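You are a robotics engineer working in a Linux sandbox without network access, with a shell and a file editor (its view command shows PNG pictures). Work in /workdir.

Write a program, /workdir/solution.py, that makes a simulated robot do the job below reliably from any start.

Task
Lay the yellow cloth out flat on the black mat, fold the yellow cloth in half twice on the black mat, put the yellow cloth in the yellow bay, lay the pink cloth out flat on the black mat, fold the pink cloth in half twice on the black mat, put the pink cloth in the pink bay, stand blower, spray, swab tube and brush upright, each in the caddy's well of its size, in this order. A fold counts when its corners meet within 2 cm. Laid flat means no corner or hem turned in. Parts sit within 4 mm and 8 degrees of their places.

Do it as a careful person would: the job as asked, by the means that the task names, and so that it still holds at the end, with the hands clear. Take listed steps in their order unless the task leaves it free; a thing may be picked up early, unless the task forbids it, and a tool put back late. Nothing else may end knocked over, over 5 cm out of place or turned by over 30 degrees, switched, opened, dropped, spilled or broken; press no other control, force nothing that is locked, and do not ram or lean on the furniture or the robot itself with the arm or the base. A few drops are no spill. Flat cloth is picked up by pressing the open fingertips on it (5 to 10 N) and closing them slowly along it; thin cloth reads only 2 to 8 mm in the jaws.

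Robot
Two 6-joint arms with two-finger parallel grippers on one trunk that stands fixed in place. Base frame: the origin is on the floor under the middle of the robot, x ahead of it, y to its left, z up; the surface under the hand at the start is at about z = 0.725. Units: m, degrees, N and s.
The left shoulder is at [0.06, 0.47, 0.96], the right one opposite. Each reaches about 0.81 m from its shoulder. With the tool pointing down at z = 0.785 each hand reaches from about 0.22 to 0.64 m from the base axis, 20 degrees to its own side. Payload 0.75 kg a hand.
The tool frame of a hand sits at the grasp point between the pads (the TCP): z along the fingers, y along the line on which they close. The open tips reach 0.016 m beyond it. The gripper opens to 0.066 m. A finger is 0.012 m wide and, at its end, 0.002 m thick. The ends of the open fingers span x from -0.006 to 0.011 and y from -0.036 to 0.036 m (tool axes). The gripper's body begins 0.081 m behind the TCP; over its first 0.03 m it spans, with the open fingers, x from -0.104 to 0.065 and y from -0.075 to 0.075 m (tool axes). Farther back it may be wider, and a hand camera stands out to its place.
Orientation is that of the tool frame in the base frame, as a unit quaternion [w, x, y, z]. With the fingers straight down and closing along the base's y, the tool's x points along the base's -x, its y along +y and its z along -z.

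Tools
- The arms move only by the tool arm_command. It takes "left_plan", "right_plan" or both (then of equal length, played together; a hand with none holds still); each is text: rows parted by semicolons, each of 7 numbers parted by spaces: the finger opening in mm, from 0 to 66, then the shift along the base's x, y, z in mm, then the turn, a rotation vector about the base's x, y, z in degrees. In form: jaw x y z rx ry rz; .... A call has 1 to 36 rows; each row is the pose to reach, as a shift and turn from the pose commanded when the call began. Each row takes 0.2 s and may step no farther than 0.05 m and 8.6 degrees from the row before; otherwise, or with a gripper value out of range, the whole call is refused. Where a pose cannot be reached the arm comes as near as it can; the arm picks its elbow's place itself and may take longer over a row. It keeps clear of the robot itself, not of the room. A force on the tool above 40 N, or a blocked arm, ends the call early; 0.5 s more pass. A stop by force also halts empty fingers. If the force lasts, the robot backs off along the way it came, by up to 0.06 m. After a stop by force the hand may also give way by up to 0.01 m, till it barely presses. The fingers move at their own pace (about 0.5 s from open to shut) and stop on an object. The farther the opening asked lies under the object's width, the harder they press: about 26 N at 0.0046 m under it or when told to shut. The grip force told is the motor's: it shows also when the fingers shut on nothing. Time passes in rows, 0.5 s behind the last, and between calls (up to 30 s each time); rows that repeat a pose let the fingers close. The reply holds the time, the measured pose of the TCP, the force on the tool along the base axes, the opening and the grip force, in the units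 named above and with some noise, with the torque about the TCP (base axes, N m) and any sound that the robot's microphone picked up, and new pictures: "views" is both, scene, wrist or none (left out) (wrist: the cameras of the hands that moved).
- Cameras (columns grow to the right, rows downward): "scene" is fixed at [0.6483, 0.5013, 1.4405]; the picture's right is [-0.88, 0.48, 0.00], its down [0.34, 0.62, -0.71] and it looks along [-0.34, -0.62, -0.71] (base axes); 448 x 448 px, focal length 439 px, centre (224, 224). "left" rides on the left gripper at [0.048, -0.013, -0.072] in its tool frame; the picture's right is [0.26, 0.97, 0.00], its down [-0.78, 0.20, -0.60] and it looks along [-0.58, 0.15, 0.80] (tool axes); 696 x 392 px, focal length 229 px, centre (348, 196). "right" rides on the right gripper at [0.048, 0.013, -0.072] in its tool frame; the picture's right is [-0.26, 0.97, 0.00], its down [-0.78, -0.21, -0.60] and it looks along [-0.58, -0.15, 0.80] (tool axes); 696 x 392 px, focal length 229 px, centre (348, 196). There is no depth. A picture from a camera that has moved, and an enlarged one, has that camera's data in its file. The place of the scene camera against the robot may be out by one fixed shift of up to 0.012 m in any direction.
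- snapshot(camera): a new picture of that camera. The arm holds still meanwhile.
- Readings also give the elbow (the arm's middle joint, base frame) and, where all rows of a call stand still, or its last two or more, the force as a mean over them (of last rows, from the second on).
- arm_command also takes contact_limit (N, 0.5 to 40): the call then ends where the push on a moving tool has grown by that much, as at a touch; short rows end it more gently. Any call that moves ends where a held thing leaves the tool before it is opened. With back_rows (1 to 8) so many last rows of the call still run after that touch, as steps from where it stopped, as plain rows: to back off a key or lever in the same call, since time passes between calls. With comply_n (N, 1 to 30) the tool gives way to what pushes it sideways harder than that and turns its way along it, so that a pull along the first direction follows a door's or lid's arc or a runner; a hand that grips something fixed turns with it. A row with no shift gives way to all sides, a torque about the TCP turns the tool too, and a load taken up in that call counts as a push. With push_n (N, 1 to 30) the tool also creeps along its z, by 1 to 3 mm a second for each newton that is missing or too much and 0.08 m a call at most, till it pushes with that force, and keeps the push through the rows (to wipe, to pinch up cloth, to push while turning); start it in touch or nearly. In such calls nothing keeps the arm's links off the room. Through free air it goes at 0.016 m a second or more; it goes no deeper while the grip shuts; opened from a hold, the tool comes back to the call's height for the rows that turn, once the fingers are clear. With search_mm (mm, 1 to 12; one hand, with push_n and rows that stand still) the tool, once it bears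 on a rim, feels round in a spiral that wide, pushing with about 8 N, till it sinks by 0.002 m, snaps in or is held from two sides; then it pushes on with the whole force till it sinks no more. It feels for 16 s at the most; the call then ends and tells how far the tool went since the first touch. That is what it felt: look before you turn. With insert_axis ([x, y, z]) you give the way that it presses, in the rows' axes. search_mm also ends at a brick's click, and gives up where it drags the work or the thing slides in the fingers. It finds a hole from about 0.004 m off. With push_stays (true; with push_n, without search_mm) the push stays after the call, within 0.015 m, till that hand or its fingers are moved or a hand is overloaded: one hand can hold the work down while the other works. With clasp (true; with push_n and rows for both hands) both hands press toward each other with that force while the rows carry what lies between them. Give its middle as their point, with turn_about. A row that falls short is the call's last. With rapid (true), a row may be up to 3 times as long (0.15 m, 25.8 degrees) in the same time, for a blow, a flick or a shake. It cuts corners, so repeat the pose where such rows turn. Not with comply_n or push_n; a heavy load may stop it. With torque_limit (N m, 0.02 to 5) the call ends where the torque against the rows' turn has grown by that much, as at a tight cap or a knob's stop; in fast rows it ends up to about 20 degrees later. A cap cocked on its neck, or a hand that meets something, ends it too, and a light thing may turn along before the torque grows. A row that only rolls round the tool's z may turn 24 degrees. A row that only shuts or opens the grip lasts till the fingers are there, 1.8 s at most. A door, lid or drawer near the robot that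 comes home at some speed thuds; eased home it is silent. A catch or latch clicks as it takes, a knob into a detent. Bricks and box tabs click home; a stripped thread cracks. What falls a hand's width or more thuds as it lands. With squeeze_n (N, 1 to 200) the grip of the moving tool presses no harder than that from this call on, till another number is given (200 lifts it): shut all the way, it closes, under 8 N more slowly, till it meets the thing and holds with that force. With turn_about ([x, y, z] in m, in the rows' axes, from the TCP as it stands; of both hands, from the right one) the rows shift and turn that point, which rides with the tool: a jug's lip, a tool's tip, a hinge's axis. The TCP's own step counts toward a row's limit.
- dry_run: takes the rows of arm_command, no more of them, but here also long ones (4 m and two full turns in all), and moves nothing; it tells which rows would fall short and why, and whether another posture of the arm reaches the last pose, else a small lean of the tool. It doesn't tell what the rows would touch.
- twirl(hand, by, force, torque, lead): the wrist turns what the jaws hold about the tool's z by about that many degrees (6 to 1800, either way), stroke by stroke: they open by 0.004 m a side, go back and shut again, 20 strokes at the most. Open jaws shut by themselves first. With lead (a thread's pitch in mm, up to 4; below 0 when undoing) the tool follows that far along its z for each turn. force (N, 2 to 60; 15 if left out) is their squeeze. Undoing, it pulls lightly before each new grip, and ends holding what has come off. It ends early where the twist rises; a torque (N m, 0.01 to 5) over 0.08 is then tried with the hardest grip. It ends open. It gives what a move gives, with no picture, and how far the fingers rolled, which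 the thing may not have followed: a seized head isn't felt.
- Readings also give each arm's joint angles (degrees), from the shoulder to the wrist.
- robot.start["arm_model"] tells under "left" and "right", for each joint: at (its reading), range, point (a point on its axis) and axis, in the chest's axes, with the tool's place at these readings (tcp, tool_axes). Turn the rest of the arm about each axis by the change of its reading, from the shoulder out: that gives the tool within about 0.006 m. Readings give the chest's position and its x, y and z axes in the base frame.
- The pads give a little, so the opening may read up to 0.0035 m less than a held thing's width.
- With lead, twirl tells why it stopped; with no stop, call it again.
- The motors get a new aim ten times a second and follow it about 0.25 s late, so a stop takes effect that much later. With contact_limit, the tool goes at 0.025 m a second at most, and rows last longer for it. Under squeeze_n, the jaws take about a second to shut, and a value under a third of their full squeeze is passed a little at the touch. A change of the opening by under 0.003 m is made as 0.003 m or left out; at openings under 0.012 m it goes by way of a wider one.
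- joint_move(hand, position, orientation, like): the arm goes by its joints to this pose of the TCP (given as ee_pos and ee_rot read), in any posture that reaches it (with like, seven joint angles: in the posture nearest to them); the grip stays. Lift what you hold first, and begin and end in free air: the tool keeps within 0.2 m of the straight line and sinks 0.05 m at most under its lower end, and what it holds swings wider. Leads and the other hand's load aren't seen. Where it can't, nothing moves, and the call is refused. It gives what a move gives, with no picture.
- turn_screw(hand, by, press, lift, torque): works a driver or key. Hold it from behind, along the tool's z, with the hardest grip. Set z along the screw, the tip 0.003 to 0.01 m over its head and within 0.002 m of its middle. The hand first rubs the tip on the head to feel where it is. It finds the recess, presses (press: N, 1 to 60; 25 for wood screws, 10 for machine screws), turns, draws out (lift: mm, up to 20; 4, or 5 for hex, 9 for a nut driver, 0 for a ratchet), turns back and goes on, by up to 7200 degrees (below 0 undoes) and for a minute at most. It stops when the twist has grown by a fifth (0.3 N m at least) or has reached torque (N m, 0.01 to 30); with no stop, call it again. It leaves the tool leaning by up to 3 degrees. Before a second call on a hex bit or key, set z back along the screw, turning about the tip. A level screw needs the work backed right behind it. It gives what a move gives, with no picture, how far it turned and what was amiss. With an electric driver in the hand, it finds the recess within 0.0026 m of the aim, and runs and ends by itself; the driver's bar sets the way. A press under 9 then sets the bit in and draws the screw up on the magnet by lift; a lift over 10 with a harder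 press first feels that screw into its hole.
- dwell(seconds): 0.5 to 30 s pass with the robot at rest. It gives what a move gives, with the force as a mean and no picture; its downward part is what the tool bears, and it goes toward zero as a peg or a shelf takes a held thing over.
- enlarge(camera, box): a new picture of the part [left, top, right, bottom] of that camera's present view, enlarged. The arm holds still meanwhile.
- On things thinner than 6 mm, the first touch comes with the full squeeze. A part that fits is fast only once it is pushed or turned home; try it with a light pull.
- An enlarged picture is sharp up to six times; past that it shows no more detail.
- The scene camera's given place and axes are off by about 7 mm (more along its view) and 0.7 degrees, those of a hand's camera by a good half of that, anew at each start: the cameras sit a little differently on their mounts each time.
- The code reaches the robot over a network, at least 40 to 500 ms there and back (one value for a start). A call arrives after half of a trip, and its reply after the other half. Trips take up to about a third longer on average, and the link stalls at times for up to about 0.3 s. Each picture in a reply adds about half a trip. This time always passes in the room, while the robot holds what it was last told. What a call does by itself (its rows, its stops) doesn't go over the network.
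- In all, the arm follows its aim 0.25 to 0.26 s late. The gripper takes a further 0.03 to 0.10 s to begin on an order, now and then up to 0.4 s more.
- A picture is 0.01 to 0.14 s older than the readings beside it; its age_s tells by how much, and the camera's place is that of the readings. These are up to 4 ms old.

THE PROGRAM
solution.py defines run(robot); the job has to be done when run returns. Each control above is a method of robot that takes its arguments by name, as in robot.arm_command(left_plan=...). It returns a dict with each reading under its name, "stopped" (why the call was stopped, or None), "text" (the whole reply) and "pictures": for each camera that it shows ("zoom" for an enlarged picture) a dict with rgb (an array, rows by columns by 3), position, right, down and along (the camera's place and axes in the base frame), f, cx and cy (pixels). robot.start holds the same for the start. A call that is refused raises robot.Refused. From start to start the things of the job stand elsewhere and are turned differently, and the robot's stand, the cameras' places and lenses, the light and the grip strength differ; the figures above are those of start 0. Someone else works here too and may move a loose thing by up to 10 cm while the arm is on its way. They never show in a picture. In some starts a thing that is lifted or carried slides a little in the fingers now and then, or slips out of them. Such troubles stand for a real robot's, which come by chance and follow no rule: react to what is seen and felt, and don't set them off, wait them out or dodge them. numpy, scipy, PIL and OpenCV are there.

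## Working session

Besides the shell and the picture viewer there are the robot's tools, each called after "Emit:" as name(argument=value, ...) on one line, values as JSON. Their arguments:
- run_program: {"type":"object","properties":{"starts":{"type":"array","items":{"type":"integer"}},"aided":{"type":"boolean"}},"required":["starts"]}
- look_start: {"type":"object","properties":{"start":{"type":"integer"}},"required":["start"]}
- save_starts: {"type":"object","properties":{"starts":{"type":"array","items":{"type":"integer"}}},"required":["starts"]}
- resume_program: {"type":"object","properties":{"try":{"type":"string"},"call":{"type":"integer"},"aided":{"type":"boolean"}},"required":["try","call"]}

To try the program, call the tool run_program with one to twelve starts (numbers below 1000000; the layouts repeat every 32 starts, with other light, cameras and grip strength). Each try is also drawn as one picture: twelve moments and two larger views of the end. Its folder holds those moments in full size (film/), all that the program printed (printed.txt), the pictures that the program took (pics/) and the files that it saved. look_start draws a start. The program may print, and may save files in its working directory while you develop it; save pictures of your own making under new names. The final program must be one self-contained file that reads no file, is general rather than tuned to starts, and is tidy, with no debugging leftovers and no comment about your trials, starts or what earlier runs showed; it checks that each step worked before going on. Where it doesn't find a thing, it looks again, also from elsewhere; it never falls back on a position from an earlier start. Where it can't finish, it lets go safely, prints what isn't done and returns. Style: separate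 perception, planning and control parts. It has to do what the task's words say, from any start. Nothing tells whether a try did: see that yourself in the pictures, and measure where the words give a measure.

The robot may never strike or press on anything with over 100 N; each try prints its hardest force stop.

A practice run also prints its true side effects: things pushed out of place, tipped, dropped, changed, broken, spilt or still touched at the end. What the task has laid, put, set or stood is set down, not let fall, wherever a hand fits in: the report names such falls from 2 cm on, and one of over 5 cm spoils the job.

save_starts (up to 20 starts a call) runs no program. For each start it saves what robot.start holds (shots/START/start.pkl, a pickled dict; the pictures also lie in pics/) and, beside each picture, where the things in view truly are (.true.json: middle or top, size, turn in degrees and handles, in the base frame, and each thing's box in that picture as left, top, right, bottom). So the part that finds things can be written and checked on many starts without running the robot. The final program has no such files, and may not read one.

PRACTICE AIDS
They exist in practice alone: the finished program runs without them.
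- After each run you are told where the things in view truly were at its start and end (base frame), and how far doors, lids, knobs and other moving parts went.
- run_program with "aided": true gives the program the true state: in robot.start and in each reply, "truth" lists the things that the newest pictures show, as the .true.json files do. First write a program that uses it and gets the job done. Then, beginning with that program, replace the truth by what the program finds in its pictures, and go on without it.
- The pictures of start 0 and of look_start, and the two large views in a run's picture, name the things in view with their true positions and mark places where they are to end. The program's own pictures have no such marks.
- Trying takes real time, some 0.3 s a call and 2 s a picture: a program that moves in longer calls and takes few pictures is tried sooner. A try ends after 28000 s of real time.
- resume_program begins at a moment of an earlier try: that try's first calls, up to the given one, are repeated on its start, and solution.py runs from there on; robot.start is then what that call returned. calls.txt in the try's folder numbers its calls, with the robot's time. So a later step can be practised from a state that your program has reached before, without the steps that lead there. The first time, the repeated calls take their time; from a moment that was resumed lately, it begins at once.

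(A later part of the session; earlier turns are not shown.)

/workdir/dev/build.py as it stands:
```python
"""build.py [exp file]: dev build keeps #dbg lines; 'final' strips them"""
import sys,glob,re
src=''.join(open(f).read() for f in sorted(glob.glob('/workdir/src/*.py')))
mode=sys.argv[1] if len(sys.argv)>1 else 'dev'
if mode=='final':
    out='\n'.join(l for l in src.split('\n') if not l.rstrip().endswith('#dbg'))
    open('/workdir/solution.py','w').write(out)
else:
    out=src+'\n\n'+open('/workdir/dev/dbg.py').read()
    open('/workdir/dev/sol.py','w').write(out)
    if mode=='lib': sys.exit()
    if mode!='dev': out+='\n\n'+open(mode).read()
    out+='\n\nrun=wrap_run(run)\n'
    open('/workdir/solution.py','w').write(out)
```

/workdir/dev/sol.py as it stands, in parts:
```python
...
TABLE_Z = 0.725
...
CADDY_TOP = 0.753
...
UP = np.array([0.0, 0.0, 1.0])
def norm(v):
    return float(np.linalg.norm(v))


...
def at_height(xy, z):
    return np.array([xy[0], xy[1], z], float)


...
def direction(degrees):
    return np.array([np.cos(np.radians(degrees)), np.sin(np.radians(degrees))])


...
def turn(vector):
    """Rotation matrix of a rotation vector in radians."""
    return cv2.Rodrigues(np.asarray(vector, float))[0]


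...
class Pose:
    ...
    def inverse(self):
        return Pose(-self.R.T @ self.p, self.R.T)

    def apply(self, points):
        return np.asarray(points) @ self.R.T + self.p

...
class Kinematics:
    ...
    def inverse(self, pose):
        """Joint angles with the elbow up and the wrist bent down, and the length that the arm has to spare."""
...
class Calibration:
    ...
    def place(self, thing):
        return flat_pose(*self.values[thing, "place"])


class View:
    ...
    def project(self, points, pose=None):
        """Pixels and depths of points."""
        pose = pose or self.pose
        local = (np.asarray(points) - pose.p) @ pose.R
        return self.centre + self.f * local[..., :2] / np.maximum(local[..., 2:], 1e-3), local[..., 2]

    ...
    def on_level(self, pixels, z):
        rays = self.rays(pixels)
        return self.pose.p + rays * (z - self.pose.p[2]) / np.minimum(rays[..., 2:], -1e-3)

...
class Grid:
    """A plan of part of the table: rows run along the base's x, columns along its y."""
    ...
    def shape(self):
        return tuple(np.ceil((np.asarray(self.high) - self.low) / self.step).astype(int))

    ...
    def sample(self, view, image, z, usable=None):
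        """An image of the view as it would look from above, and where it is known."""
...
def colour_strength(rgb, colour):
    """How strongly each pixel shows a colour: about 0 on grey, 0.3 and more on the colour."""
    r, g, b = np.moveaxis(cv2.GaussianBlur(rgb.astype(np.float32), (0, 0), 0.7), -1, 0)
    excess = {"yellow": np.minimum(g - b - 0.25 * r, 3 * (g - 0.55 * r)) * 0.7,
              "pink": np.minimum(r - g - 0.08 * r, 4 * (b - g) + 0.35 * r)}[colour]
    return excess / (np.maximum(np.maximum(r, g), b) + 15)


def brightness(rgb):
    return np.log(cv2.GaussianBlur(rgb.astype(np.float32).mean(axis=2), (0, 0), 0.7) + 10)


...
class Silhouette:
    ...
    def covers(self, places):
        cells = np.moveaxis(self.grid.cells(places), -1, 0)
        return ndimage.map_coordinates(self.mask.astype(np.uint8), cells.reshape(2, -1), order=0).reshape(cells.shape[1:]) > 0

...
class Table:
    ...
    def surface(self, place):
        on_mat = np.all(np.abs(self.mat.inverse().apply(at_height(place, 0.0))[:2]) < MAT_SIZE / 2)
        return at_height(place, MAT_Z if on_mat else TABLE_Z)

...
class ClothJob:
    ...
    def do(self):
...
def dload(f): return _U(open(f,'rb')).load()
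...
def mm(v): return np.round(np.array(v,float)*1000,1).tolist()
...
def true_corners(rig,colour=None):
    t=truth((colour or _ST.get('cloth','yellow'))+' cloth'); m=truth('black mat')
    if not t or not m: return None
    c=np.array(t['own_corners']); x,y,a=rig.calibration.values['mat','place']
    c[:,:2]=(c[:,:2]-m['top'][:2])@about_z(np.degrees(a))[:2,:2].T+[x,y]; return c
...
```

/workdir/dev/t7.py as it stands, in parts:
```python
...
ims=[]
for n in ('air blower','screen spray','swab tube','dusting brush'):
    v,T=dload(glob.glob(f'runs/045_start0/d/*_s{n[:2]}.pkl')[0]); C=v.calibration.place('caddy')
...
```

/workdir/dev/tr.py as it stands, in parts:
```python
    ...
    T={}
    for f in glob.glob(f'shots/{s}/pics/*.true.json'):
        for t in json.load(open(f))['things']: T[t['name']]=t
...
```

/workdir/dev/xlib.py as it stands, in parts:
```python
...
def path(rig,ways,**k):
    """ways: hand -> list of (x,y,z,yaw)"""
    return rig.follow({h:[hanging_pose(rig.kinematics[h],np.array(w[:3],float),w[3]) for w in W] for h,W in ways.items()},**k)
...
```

View /workdir/view/a.png

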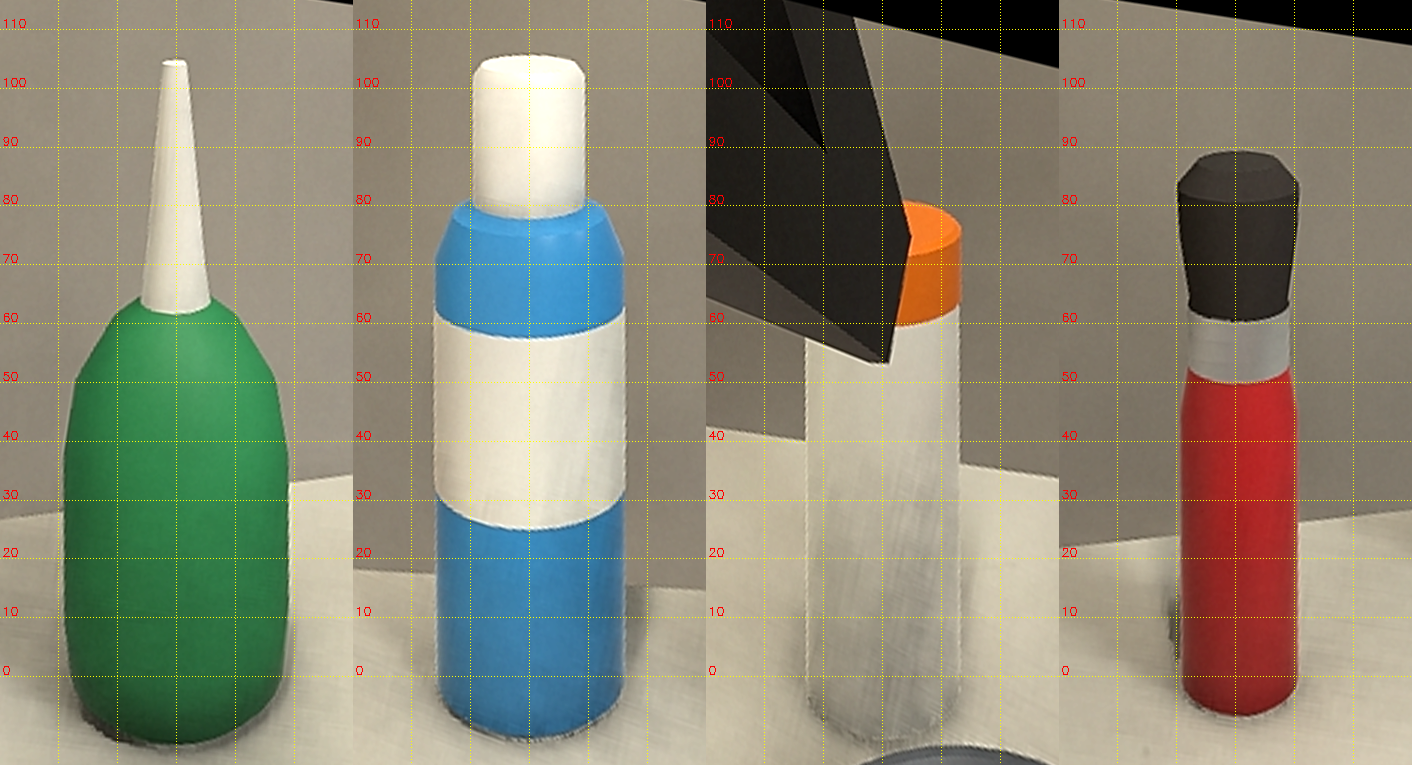

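```bash
cd /workdir && python3 - <<'E'
import re
p='src/b_perception.py'; s=open(p).read()
s=s.replace('''              "pink": np.minimum(r - g - 0.08 * r, 4 * (b - g) + 0.35 * r)}[colour]
''','''              "pink": np.minimum(r - g - 0.08 * r, 4 * (b - g) + 0.35 * r),
              "green": np.minimum(g - r, 2 * (g - b)) - 0.1 * g,
              "blue": np.minimum(b - r - 0.15 * b, 3 * (b - g) + 0.1 * b),
              "orange": np.minimum(np.minimum(r - b - 0.4 * r, 3 * (0.68 * r - g)), 3 * (g - b) - 0.2 * r),
              "red": np.minimum(2 * (0.52 * r - np.maximum(g, b)), 3 * (b - g) + 0.6 * r)}[colour]
''')
open(p,'w').write(s)
E
cat > src/b_perception3.py <<'E'


# --------------------------------------------------------------------------------------
# Perception: the cleaning tools and their wells
# --------------------------------------------------------------------------------------
@dataclass(frozen=True)
class Item:
    """A round thing that goes into a well. Its profile gives, from the foot up, heights and
    radii in mm and whether the band below has the item's colour. Its frame sits at its foot."""

    name: str
    colour: str
    profile: tuple
    grip_height: float
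    well_x: float
    bore: float

    @property
    def heights(self):
        return np.array(self.profile)[:, 0] / 1000

    @property
    def radii(self):
        return np.array(self.profile)[:, 1] / 1000

    @property
    def colour_height(self):
        return float(np.average((self.heights[1:] + self.heights[:-1]) / 2, weights=np.diff(self.heights) * np.array(self.profile)[1:, 2]))

    def circles(self, pose, count=32):
        ring = np.array([at_height(direction(angle), 0.0) for angle in np.arange(count) * 360 / count])
        return pose.apply(self.radii[:, None, None] * ring + self.heights[:, None, None] * UP)

    def distance(self, pose, points):
        """How far the nearest of the points is from the item's surface."""
        local = pose.inverse().apply(np.reshape(points, (-1, 3)))
        heights = np.linspace(0, self.heights[-1], 20)
        beside = np.maximum(np.linalg.norm(local[:, :2], axis=1, keepdims=True) - np.interp(heights, self.heights, self.radii), 0)
        return float(np.hypot(beside, local[:, 2:] - heights).min())


ITEMS = (
    Item("blower", "green", ((0, 16.5, 1), (4, 18, 1), (12, 19, 1), (37, 19, 1), (51, 17, 1), (60, 11.5, 1), (65, 6, 1), (104, 2, 0)),
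         0.042, 0.077, 0.0208),
    Item("spray", "blue", ((0, 15, 1), (2, 16, 1), (32, 16, 1), (63, 16.1, 0), (72, 16, 1), (79, 13, 1), (79, 9.5, 1), (104, 9.5, 0)),
         0.052, 0.020, 0.0178),
    Item("swab tube", "orange", ((0, 13, 0), (64, 13, 0), (64, 13.2, 1), (78, 13.2, 1)), 0.048, -0.034, 0.0148),
    Item("brush", "red", ((0, 9, 1), (2, 10, 1), (44, 10, 1), (54, 8.7, 1), (64, 8.6, 0), (83, 10.3, 0), (88, 7, 0)), 0.045, -0.084, 0.012))
WELL_ROW = -0.110
WELL_FLOOR = 0.729
WELL_RIM = 0.003


def upright(place, z):
    return Pose(at_height(place, z), np.eye(3))


class Window:
    """A small copy of the part of a view that shows some points."""

    def __init__(self, view, points, margin=0.25, size=150):
        pixels = view.project(np.reshape(points, (-1, 3)))[0]
        low, high = np.clip([pixels.min(axis=0), pixels.max(axis=0)], 0, view.rgb.shape[1::-1])
        border = margin * max(*(high - low), 20)
        self.view, self.origin = view, low - border
        self.scale = size / (max(high - low) + 2 * border)
        self.shape = tuple(np.ceil(self.scale * (high - low + 2 * border)).astype(int))

    def cut(self, image):
        placing = np.column_stack([self.scale * np.eye(2), -self.scale * self.origin])
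        return cv2.warpAffine(image.astype(np.float32), placing, self.shape)

    def paint(self, item, pose):
        """Where the item would show its colour."""
        fine = 4
        canvas = np.zeros((fine * self.shape[1], fine * self.shape[0]), np.uint8)
        circles = (self.view.project(item.circles(pose))[0] - self.origin) * self.scale * fine + (fine - 1) / 2
        circles = np.clip(16 * circles, -1e6, 1e6).astype(np.int32)
        bands = [(np.concatenate(circles[k - 1:k + 1]), item.profile[k][2]) for k in range(1, len(circles))]
        from_above = (self.view.pose.p - pose.p) @ pose.R[:, 2] > item.heights[-1] / 2
        for points, coloured in bands if from_above else bands[::-1]:
            cv2.fillConvexPoly(canvas, cv2.convexHull(points), 255 * coloured, shift=4)
        return cv2.resize(canvas, self.shape, interpolation=cv2.INTER_AREA).astype(np.float32) / 255


def item_mask(view, item):
    return np.clip((colour_strength(view.rgb, item.colour) - 0.05) / 0.16, 0, 1)


def fit_item(view, item, guess, spread, usable=None):
    """The pose near `guess` at which the item's coloured parts cover those of the view, and the
    share by which they do. `spread` says how far it may shift and turn, in its own axes."""
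    window, spread = Window(view, item.circles(guess)), np.asarray(spread, float)
    seen, known = window.cut(item_mask(view, item)), window.cut(view.free(6) if usable is None else usable) > 0.99
    pivot, free = Pose(item.grip_height * UP, np.eye(3)), np.flatnonzero(spread)

    def pose_of(scaled):
        change = np.zeros(6)
        change[free] = scaled * spread[free]
        return guess @ pivot @ Pose(change[:3], turn(change[3:])) @ pivot.inverse()

    scaled = np.zeros(len(free))
    steps = np.diag(np.where(free < 3, 0.0005, 0.01) / spread[free])
    for blur in (8, 8, 4, 4, 2, 2, 1, 1):
        miss, *moved = (0.5 * np.sqrt(blur) * cv2.GaussianBlur(known * (window.paint(item, pose_of(scaled + step)) - seen), (0, 0), blur).ravel()
                        for step in (0.0, *steps))
        slope = (np.array(moved) - miss).T / np.diag(steps)
        scaled = scaled - np.linalg.solve(slope.T @ slope + np.eye(len(free)), slope.T @ miss + scaled)
    painted = known * window.paint(item, pose_of(scaled))
    return pose_of(scaled), float(np.minimum(painted, seen).sum() / max(np.maximum(painted, known * seen).sum(), 100.0))


def coloured_patches(view, item, count=3):
    """The pixels of the largest patches of the item's colour."""
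    patches, _ = ndimage.label((item_mask(view, item) > 0.5) & view.free())
    sizes = np.bincount(patches.ravel())[1:]
    return [np.argwhere(patches == 1 + k)[:, ::-1] for k in np.argsort(-sizes)[:count] if sizes[k] >= 25]


def find_standing(view, item, z=TABLE_Z):
    """Where the item stands upright in a view, and how well it fits there."""
    best = (None, 0.0)
    for pixels in coloured_patches(view, item):
        pose = upright(view.on_level(pixels.mean(axis=0), z + item.colour_height), z)
        if 0.1 < pose.p[0] < 0.9 and abs(pose.p[1]) < 0.85:
            for _ in range(2):
                pose, fit = fit_item(view, item, pose, [0.02, 0.02, 0, 0, 0, 0])
            best = max(best, (pose, fit), key=lambda found: found[1])
        if best[1] > 0.75:
            break
    return best


def hidden_by(view, item, pose, margin=5):
    """Mask of the pixels that the item covers."""
    covered = np.zeros(view.rgb.shape[:2], np.uint8)
    circles = np.clip(view.project(item.circles(pose))[0], -1e4, 1e4).astype(np.int32)
    for k in range(1, len(circles)):
        cv2.fillConvexPoly(covered, cv2.convexHull(np.concatenate(circles[k - 1:k + 1])), 1)
    return cv2.dilate(covered, np.ones((2 * margin + 1,) * 2, np.uint8)) > 0


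def find_well(view, item, near, reach, usable=None):
    """The middle of the light rim of the item's well within `reach` of a place, and the
    share of its round that shows clearly."""
    step = 0.0004 if reach < 0.03 else 0.001
    edge = reach + item.bore + 0.008
    grid = Grid(near[:2] - edge, near[:2] + edge, step)
    plan, known = grid.sample(view, brightness(view.rgb), CADDY_TOP, usable)
    plan = np.where(known, plan, np.nan)
    count = int(2 * reach / step)

    def ring(angle, radius):
        row, column = np.round((edge - reach + radius * direction(angle)) / step).astype(int)
        return plan[row:row + count, column:column + count]

    score = np.zeros((count, count))
    for angle in range(0, 360, 6):
        inside, rim, outside = (ring(angle, item.bore + share * WELL_RIM) for share in (-0.6, 0.5, 1.6))
        score += np.nan_to_num(np.clip(rim - inside, -0.4, 0.4) - np.clip(inside - outside + 0.4, -0.2, 0) * 0
                               + np.clip(rim - outside, -0.15, 0.25)) * (rim < plan[known].max(initial=0) + 1)
    score = cv2.GaussianBlur(score, (0, 0), 0.0006 / step)
    cell = np.array(np.unravel_index(score.argmax(), score.shape))
    return near[:2] - reach + cell * step, float(score.max() / 60 / 0.65)
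E
python3 dev/build.py lib; cat > dev/t8.py <<'E'
import sys,pickle,glob; sys.path.insert(0,'/workdir/dev')
from sol import *
NAMES=dict(zip([i.name for i in ITEMS],('air blower','screen spray','swab tube','dusting brush')))
for r in range(4):
  for nm in ('z1','f1','z2','z3'):
    v,T=dload(glob.glob(f'runs/044_start{r}/d/*_{nm}.pkl')[0]); C=v.calibration.place('caddy'); out=[]; t=time.time()
    for it in ITEMS:
        p,fit=find_standing(v,it); c=C.apply(np.array(T[NAMES[it.name]]['centre'])-T['cleaning caddy']['centre']+[0,-0.026,0])
        out.append('%s %.2f'%(mm((p.p-c)[:2]) if p else None,fit))
    w=[]
    for it in ITEMS:
        c=C.apply([it.well_x,WELL_ROW,0]); p,s=find_well(v,it,c,0.12); w.append('%s %.2f'%(mm(p-c[:2]),s))
    print(r,nm,' | '.join(out),'\n      ',' | '.join(w),'%.1fs'%(time.time()-t))
E
python3 dev/t8.py
```

```text
0 z1 [6.1, -3.1] 0.96 | [9.2, -3.9] 0.83 | [14.4, -4.8] 0.84 | [9.6, -4.4] 0.83 
       [10.0, -3.0] 0.50 | [8.0, -2.0] 0.73 | [6.0, -2.0] 0.82 | [5.0, -2.0] 0.89 0.7s
0 f1 [6.7, -3.3] 0.92 | [9.7, -3.9] 0.76 | [-381.1, 159.6] 0.65 | [10.9, -4.7] 0.68 
       [12.0, -2.0] 0.33 | [8.0, -3.0] 0.47 | [6.0, -3.0] 0.67 | [5.0, -2.0] 0.73 0.8s
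0 z2 [0.6, 1.3] 0.94 | [1.1, 1.7] 0.84 | [-320.3, 46.9] 0.38 | [0.9, 2.1] 0.72 
       [-119.0, -5.0] 0.29 | [0.0, 0.0] 0.86 | [0.0, 0.0] 0.92 | [0.0, 0.0] 0.90 0.6s
0 z3 None 0.00 | None 0.00 | [0.4, 1.3] 0.90 | None 0.00 
       [1.0, 0.0] 0.54 | [0.0, 0.0] 0.85 | [57.0, 2.0] 0.37 | [95.0, -93.0] 0.39 0.4s
1 z1 [1.6, 0.6] 0.96 | [3.4, -0.4] 0.91 | [-511.9, 79.0] 0.62 | [4.8, 0.3] 0.76 
       [5.0, -1.0] 0.48 | [2.0, 0.0] 0.68 | [1.0, 0.0] 0.77 | [1.0, -0.0] 0.84 0.6s
1 f1 [2.1, 0.3] 0.92 | [3.6, -0.5] 0.84 | [10.7, -0.2] 0.51 | [5.7, 0.2] 0.54 
       [4.0, 0.0] 0.29 | [2.0, -1.0] 0.38 | [1.0, 0.0] 0.48 | [1.0, -0.0] 0.58 0.6s
1 z2 [-0.8, 0.6] 0.96 | [0.4, -0.3] 0.91 | [-511.8, 71.8] 0.30 | [-0.0, 1.0] 0.82 
       [0.0, 0.0] 0.50 | [-2.0, 0.0] 0.66 | [-1.0, 0.0] 0.75 | [-1.0, -0.0] 0.85 0.8s
1 z3 None 0.00 | [-2.9, 2.7] 0.89 | None 0.00 | [0.4, 2.9] 0.66 
       [-1.0, 0.0] 0.63 | [-2.0, 0.0] 0.89 | [-2.0, 0.0] 0.92 | [45.0, -1.0] 0.48 0.5s
2 z1 [1.7, -1.0] 0.92 | [4.5, -2.3] 0.85 | [-522.6, 87.5] 0.54 | [5.2, -1.8] 0.78 
       [6.0, -1.0] 0.42 | [3.0, -1.0] 0.59 | [2.0, -1.0] 0.73 | [2.0, -1.0] 0.80 0.8s
2 f1 [2.3, -1.1] 0.84 | [4.9, -2.1] 0.67 | [13.5, -2.0] 0.60 | [7.0, -1.9] 0.56 
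       [4.0, -2.0] 0.17 | [3.0, -2.0] 0.19 | [2.0, -1.0] 0.29 | [2.0, -1.0] 0.36 0.9s
2 z2 [-0.9, 1.8] 0.93 | [1.7, 0.9] 0.86 | [-549.3, 42.0] 0.58 | [2.1, 1.3] 0.80 
       [-105.0, 5.0] 0.24 | [-86.0, -103.0] 0.29 | [-1.0, 1.0] 0.85 | [-1.0, 1.0] 0.85 0.8s
2 z3 None 0.00 | None 0.00 | None 0.00 | [-0.2, 2.6] 0.83 
       [0.0, -0.0] 0.81 | [54.0, 1.0] 0.32 | [105.0, -2.0] 0.29 | [109.0, -4.0] 0.28 0.4s
3 z1 [4.3, -3.3] 0.96 | [14.1, -4.9] 0.88 | [7.4, -4.1] 0.92 | [17.2, -1.5] 0.54 
       [10.0, -2.0] 0.50 | [7.0, -2.0] 0.78 | [5.0, -2.0] 0.84 | [4.0, -2.0] 0.90 0.7s
3 f1 [4.7, -3.5] 0.92 | [14.9, -4.7] 0.76 | [7.8, -4.7] 0.89 | [21.3, -1.6] 0.34 
       [10.0, -2.0] 0.32 | [7.0, -2.0] 0.51 | [5.0, -2.0] 0.64 | [4.0, -2.0] 0.77 0.7s
3 z2 [-0.8, 0.6] 0.95 | None 0.00 | [-0.1, 0.5] 0.88 | None 0.00 
       [-114.0, -5.0] 0.36 | [0.0, 1.0] 0.72 | [0.0, 0.0] 0.92 | [-1.0, 0.0] 0.83 0.6s
3 z3 None 0.00 | [-0.2, 0.4] 0.78 | [5.3, -34.1] 0.36 | [0.9, 1.4] 0.67 
       [0.0, -0.0] 0.77 | [101.0, -75.0] 0.26 | [109.0, -8.0] 0.27 | [112.0, -16.0] 0.14 0.6s
```

```bash
cd /workdir && cat > dev/t7.py <<'E'
import sys,pickle,glob; sys.path.insert(0,'/workdir/dev')
from sol import *
NAMES=dict(zip([i.name for i in ITEMS],('air blower','screen spray','swab tube','dusting brush')))
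rows=[]
for r,nm in ((0,'z2'),(1,'z1'),(2,'z1'),(3,'z1')):
    v,T=dload(glob.glob(f'runs/044_start{r}/d/*_{nm}.pkl')[0]); C=v.calibration.place('caddy')
    m=np.stack([item_mask(v,ITEMS[3])+item_mask(v,ITEMS[2]),item_mask(v,ITEMS[0])+0.5*item_mask(v,ITEMS[2]),item_mask(v,ITEMS[1])],-1)
    rows.append(cv2.resize(np.hstack([v.rgb,np.clip(255*m,0,255).astype(np.uint8)]),None,fx=0.75,fy=0.75,interpolation=cv2.INTER_AREA))
    out=[]
    for it in ITEMS:
        for px in coloured_patches(v,it):
            out.append((it.colour,len(px),np.median(v.rgb[px[:,1],px[:,0]],axis=0).astype(int).tolist(),round(float(np.median(colour_strength(v.rgb,it.colour)[px[:,1],px[:,0]])),2)))
    print(r,np.percentile(v.rgb.max(2),[50,90,98]),out)
cv2.imwrite('view/a.png',np.vstack(rows)[...,::-1])
E
python3 dev/t7.py
```

```text
0 [ 65. 152. 166.] [('green', 2069, [33, 78, 46], 0.43), ('blue', 899, [37, 84, 113], 0.45), ('blue', 398, [42, 66, 84], 0.26), ('orange', 7201, [29, 16, 6], 0.25), ('orange', 1143, [34, 20, 9], 0.17), ('orange', 345, [33, 20, 10], 0.15), ('red', 570, [90, 30, 27], 0.3)]
1 [ 79. 135. 153.] [('green', 2998, [27, 73, 44], 0.44), ('blue', 763, [34, 69, 95], 0.42), ('blue', 665, [36, 86, 117], 0.48), ('orange', 207, [37, 22, 8], 0.2), ('red', 501, [88, 25, 24], 0.39)]
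2 [ 91. 149. 167.] [('green', 3618, [31, 76, 43], 0.41), ('blue', 765, [41, 75, 97], 0.37), ('blue', 684, [43, 90, 119], 0.43), ('orange', 3194, [41, 25, 14], 0.18), ('orange', 821, [45, 27, 15], 0.18), ('orange', 27, [44, 27, 16], 0.13), ('red', 629, [104, 27, 24], 0.44)]
3 [ 77. 130. 144.] [('green', 2964, [26, 64, 37], 0.41), ('blue', 445, [31, 60, 80], 0.39), ('blue', 333, [36, 77, 105], 0.44), ('orange', 2587, [39, 23, 12], 0.18), ('orange', 703, [143, 66, 17], 0.43), ('orange', 494, [42, 24, 12], 0.21), ('red', 245, [88, 21, 20], 0.46)]
```

View /workdir/view/a.png

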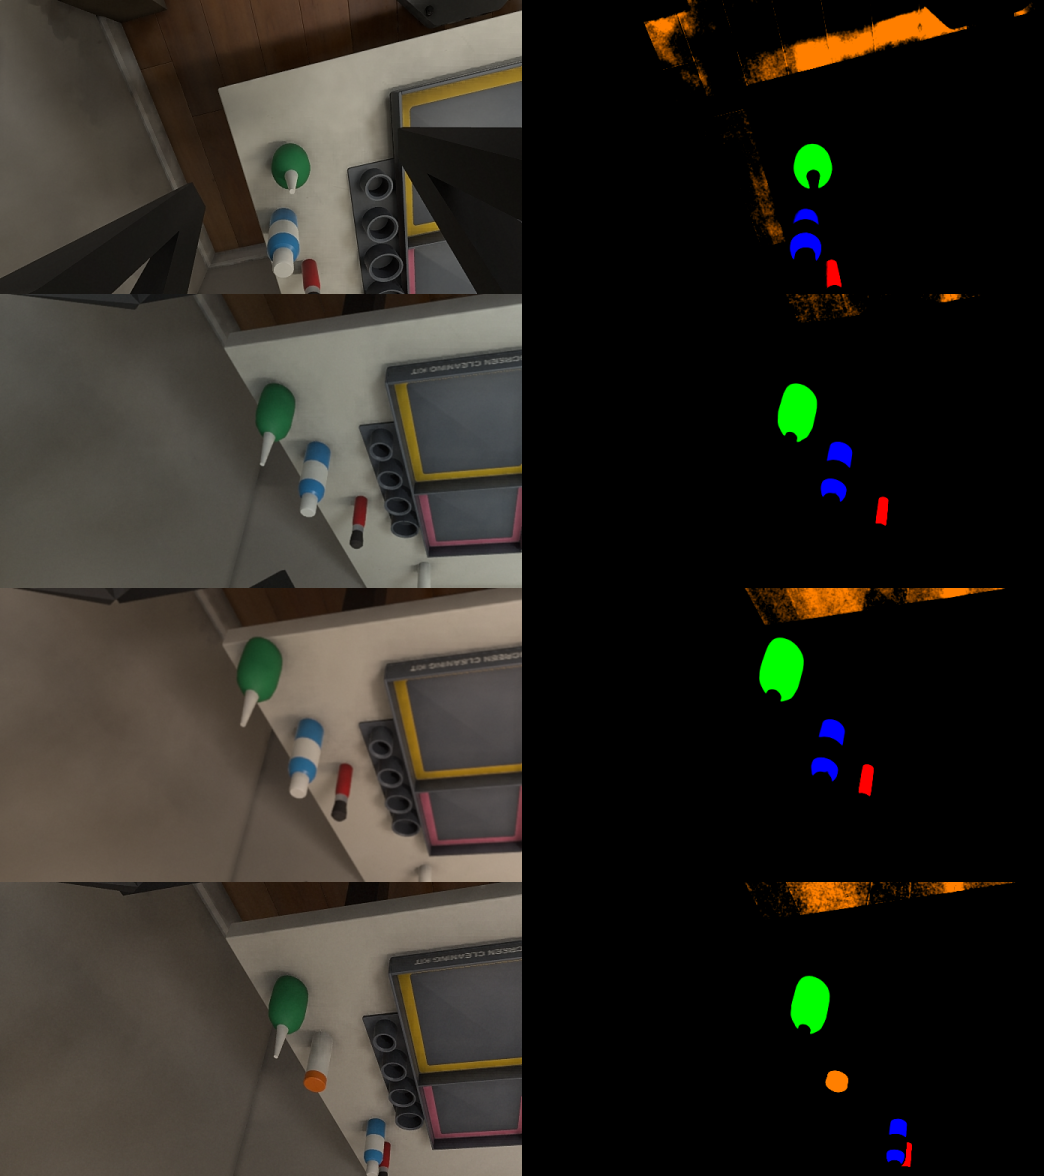

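```bash
cd /workdir && cat > dev/t7.py <<'E'
import sys,pickle,glob; sys.path.insert(0,'/workdir/dev')
from sol import *
ims=[]
for r,nm in ((1,'f1'),(2,'f0'),(2,'f2')):
    v,T=dload(glob.glob(f'runs/044_start{r}/d/*_{nm}.pkl')[0])
    g=Grid(np.array([0.2,-0.8]),np.array([0.95,-0.3]),0.001); im,k=g.sample(v,v.rgb,0.725); im=np.clip(im*1.4,0,255).astype(np.uint8)
    for x in np.arange(0.25,0.95,0.05): u=int((x-0.2)/0.001); im[u,::4]=(255,0,0); cv2.putText(im,'%.2f'%x,(2,u-2),0,0.4,(255,0,0),1)
    for y in np.arange(-0.7,-0.3,0.1): im[::4,int(round((y+0.8)*1000))]=(255,0,0)
    ims.append(im)
cv2.imwrite('view/a.png',np.hstack(ims)[...,::-1])
import json
for s in range(32):
    T={t['name']:t for f in glob.glob(f'shots/{s}/pics/*.true.json') for t in json.load(open(f))['things']}
    c=np.array(T['black mat']['top'][:2])+[0.03,-0.27]
    if s>14: print(s,c,[ (n[:2],np.round((np.array(T[n]['centre'][:2])-c)*1000).astype(int).tolist()) for n in ('air blower','screen spray','swab tube','dusting brush') if n in T])
E
python3 dev/t7.py
```

```text
15 [ 0.48 -0.37] [('ai', [-173, -185]), ('sc', [-65, -185]), ('sw', [203, -191]), ('du', [58, -176])]
16 [ 0.48 -0.37] [('ai', [-148, -145]), ('sc', [-122, -209]), ('sw', [-23, -202]), ('du', [28, -169])]
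17 [ 0.48 -0.37] [('ai', [-153, -147]), ('sc', [-132, -218]), ('sw', [60, -205]), ('du', [-69, -211])]
18 [ 0.43 -0.42] [('ai', [-182, -209]), ('sc', [-27, -203]), ('sw', [211, -132]), ('du', [62, -201])]
19 [ 0.48 -0.37] [('ai', [37, -241]), ('sc', [-64, -225]), ('sw', [180, -196]), ('du', [44, -177])]
20 [ 0.48 -0.37] [('ai', [-148, -145]), ('sc', [-79, -196]), ('sw', [-165, -202]), ('du', [135, -192])]
21 [ 0.43 -0.42] [('ai', [-91, -189]), ('sc', [-11, -184]), ('sw', [-156, -187]), ('du', [117, -197])]
22 [ 0.48 -0.37] [('ai', [-119, -187]), ('sc', [139, -195]), ('sw', [-35, -210]), ('du', [15, -177])]
23 [ 0.48 -0.37] [('ai', [-163, -184]), ('sc', [-82, -208]), ('sw', [-15, -229]), ('du', [62, -189])]
24 [ 0.48 -0.37] [('ai', [254, -144]), ('sc', [-64, -187]), ('sw', [-155, -224]), ('du', [76, -181])]
25 [ 0.43 -0.42] [('ai', [-51, -193]), ('sc', [-148, -180]), ('sw', [115, -247]), ('du', [100, -187])]
26 [ 0.43 -0.37] [('ai', [-118, -208]), ('sc', [225, -69]), ('sw', [-173, -193]), ('du', [-68, -211])]
27 [ 0.48 -0.37] [('ai', [-131, -168]), ('sc', [135, -173]), ('sw', [-42, -230]), ('du', [51, -213])]
28 [ 0.48 -0.37] [('ai', [-124, -193]), ('sc', [-49, -198]), ('sw', [110, -183]), ('du', [172, -180])]Traceback (most recent call last):
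  File "/workdir/dev/t7.py", line 14, in <module>
    c=np.array(T['black mat']['top'][:2])+[0.03,-0.27]
               ~^^^^^^^^^^^^^
KeyError: 'black mat'
```

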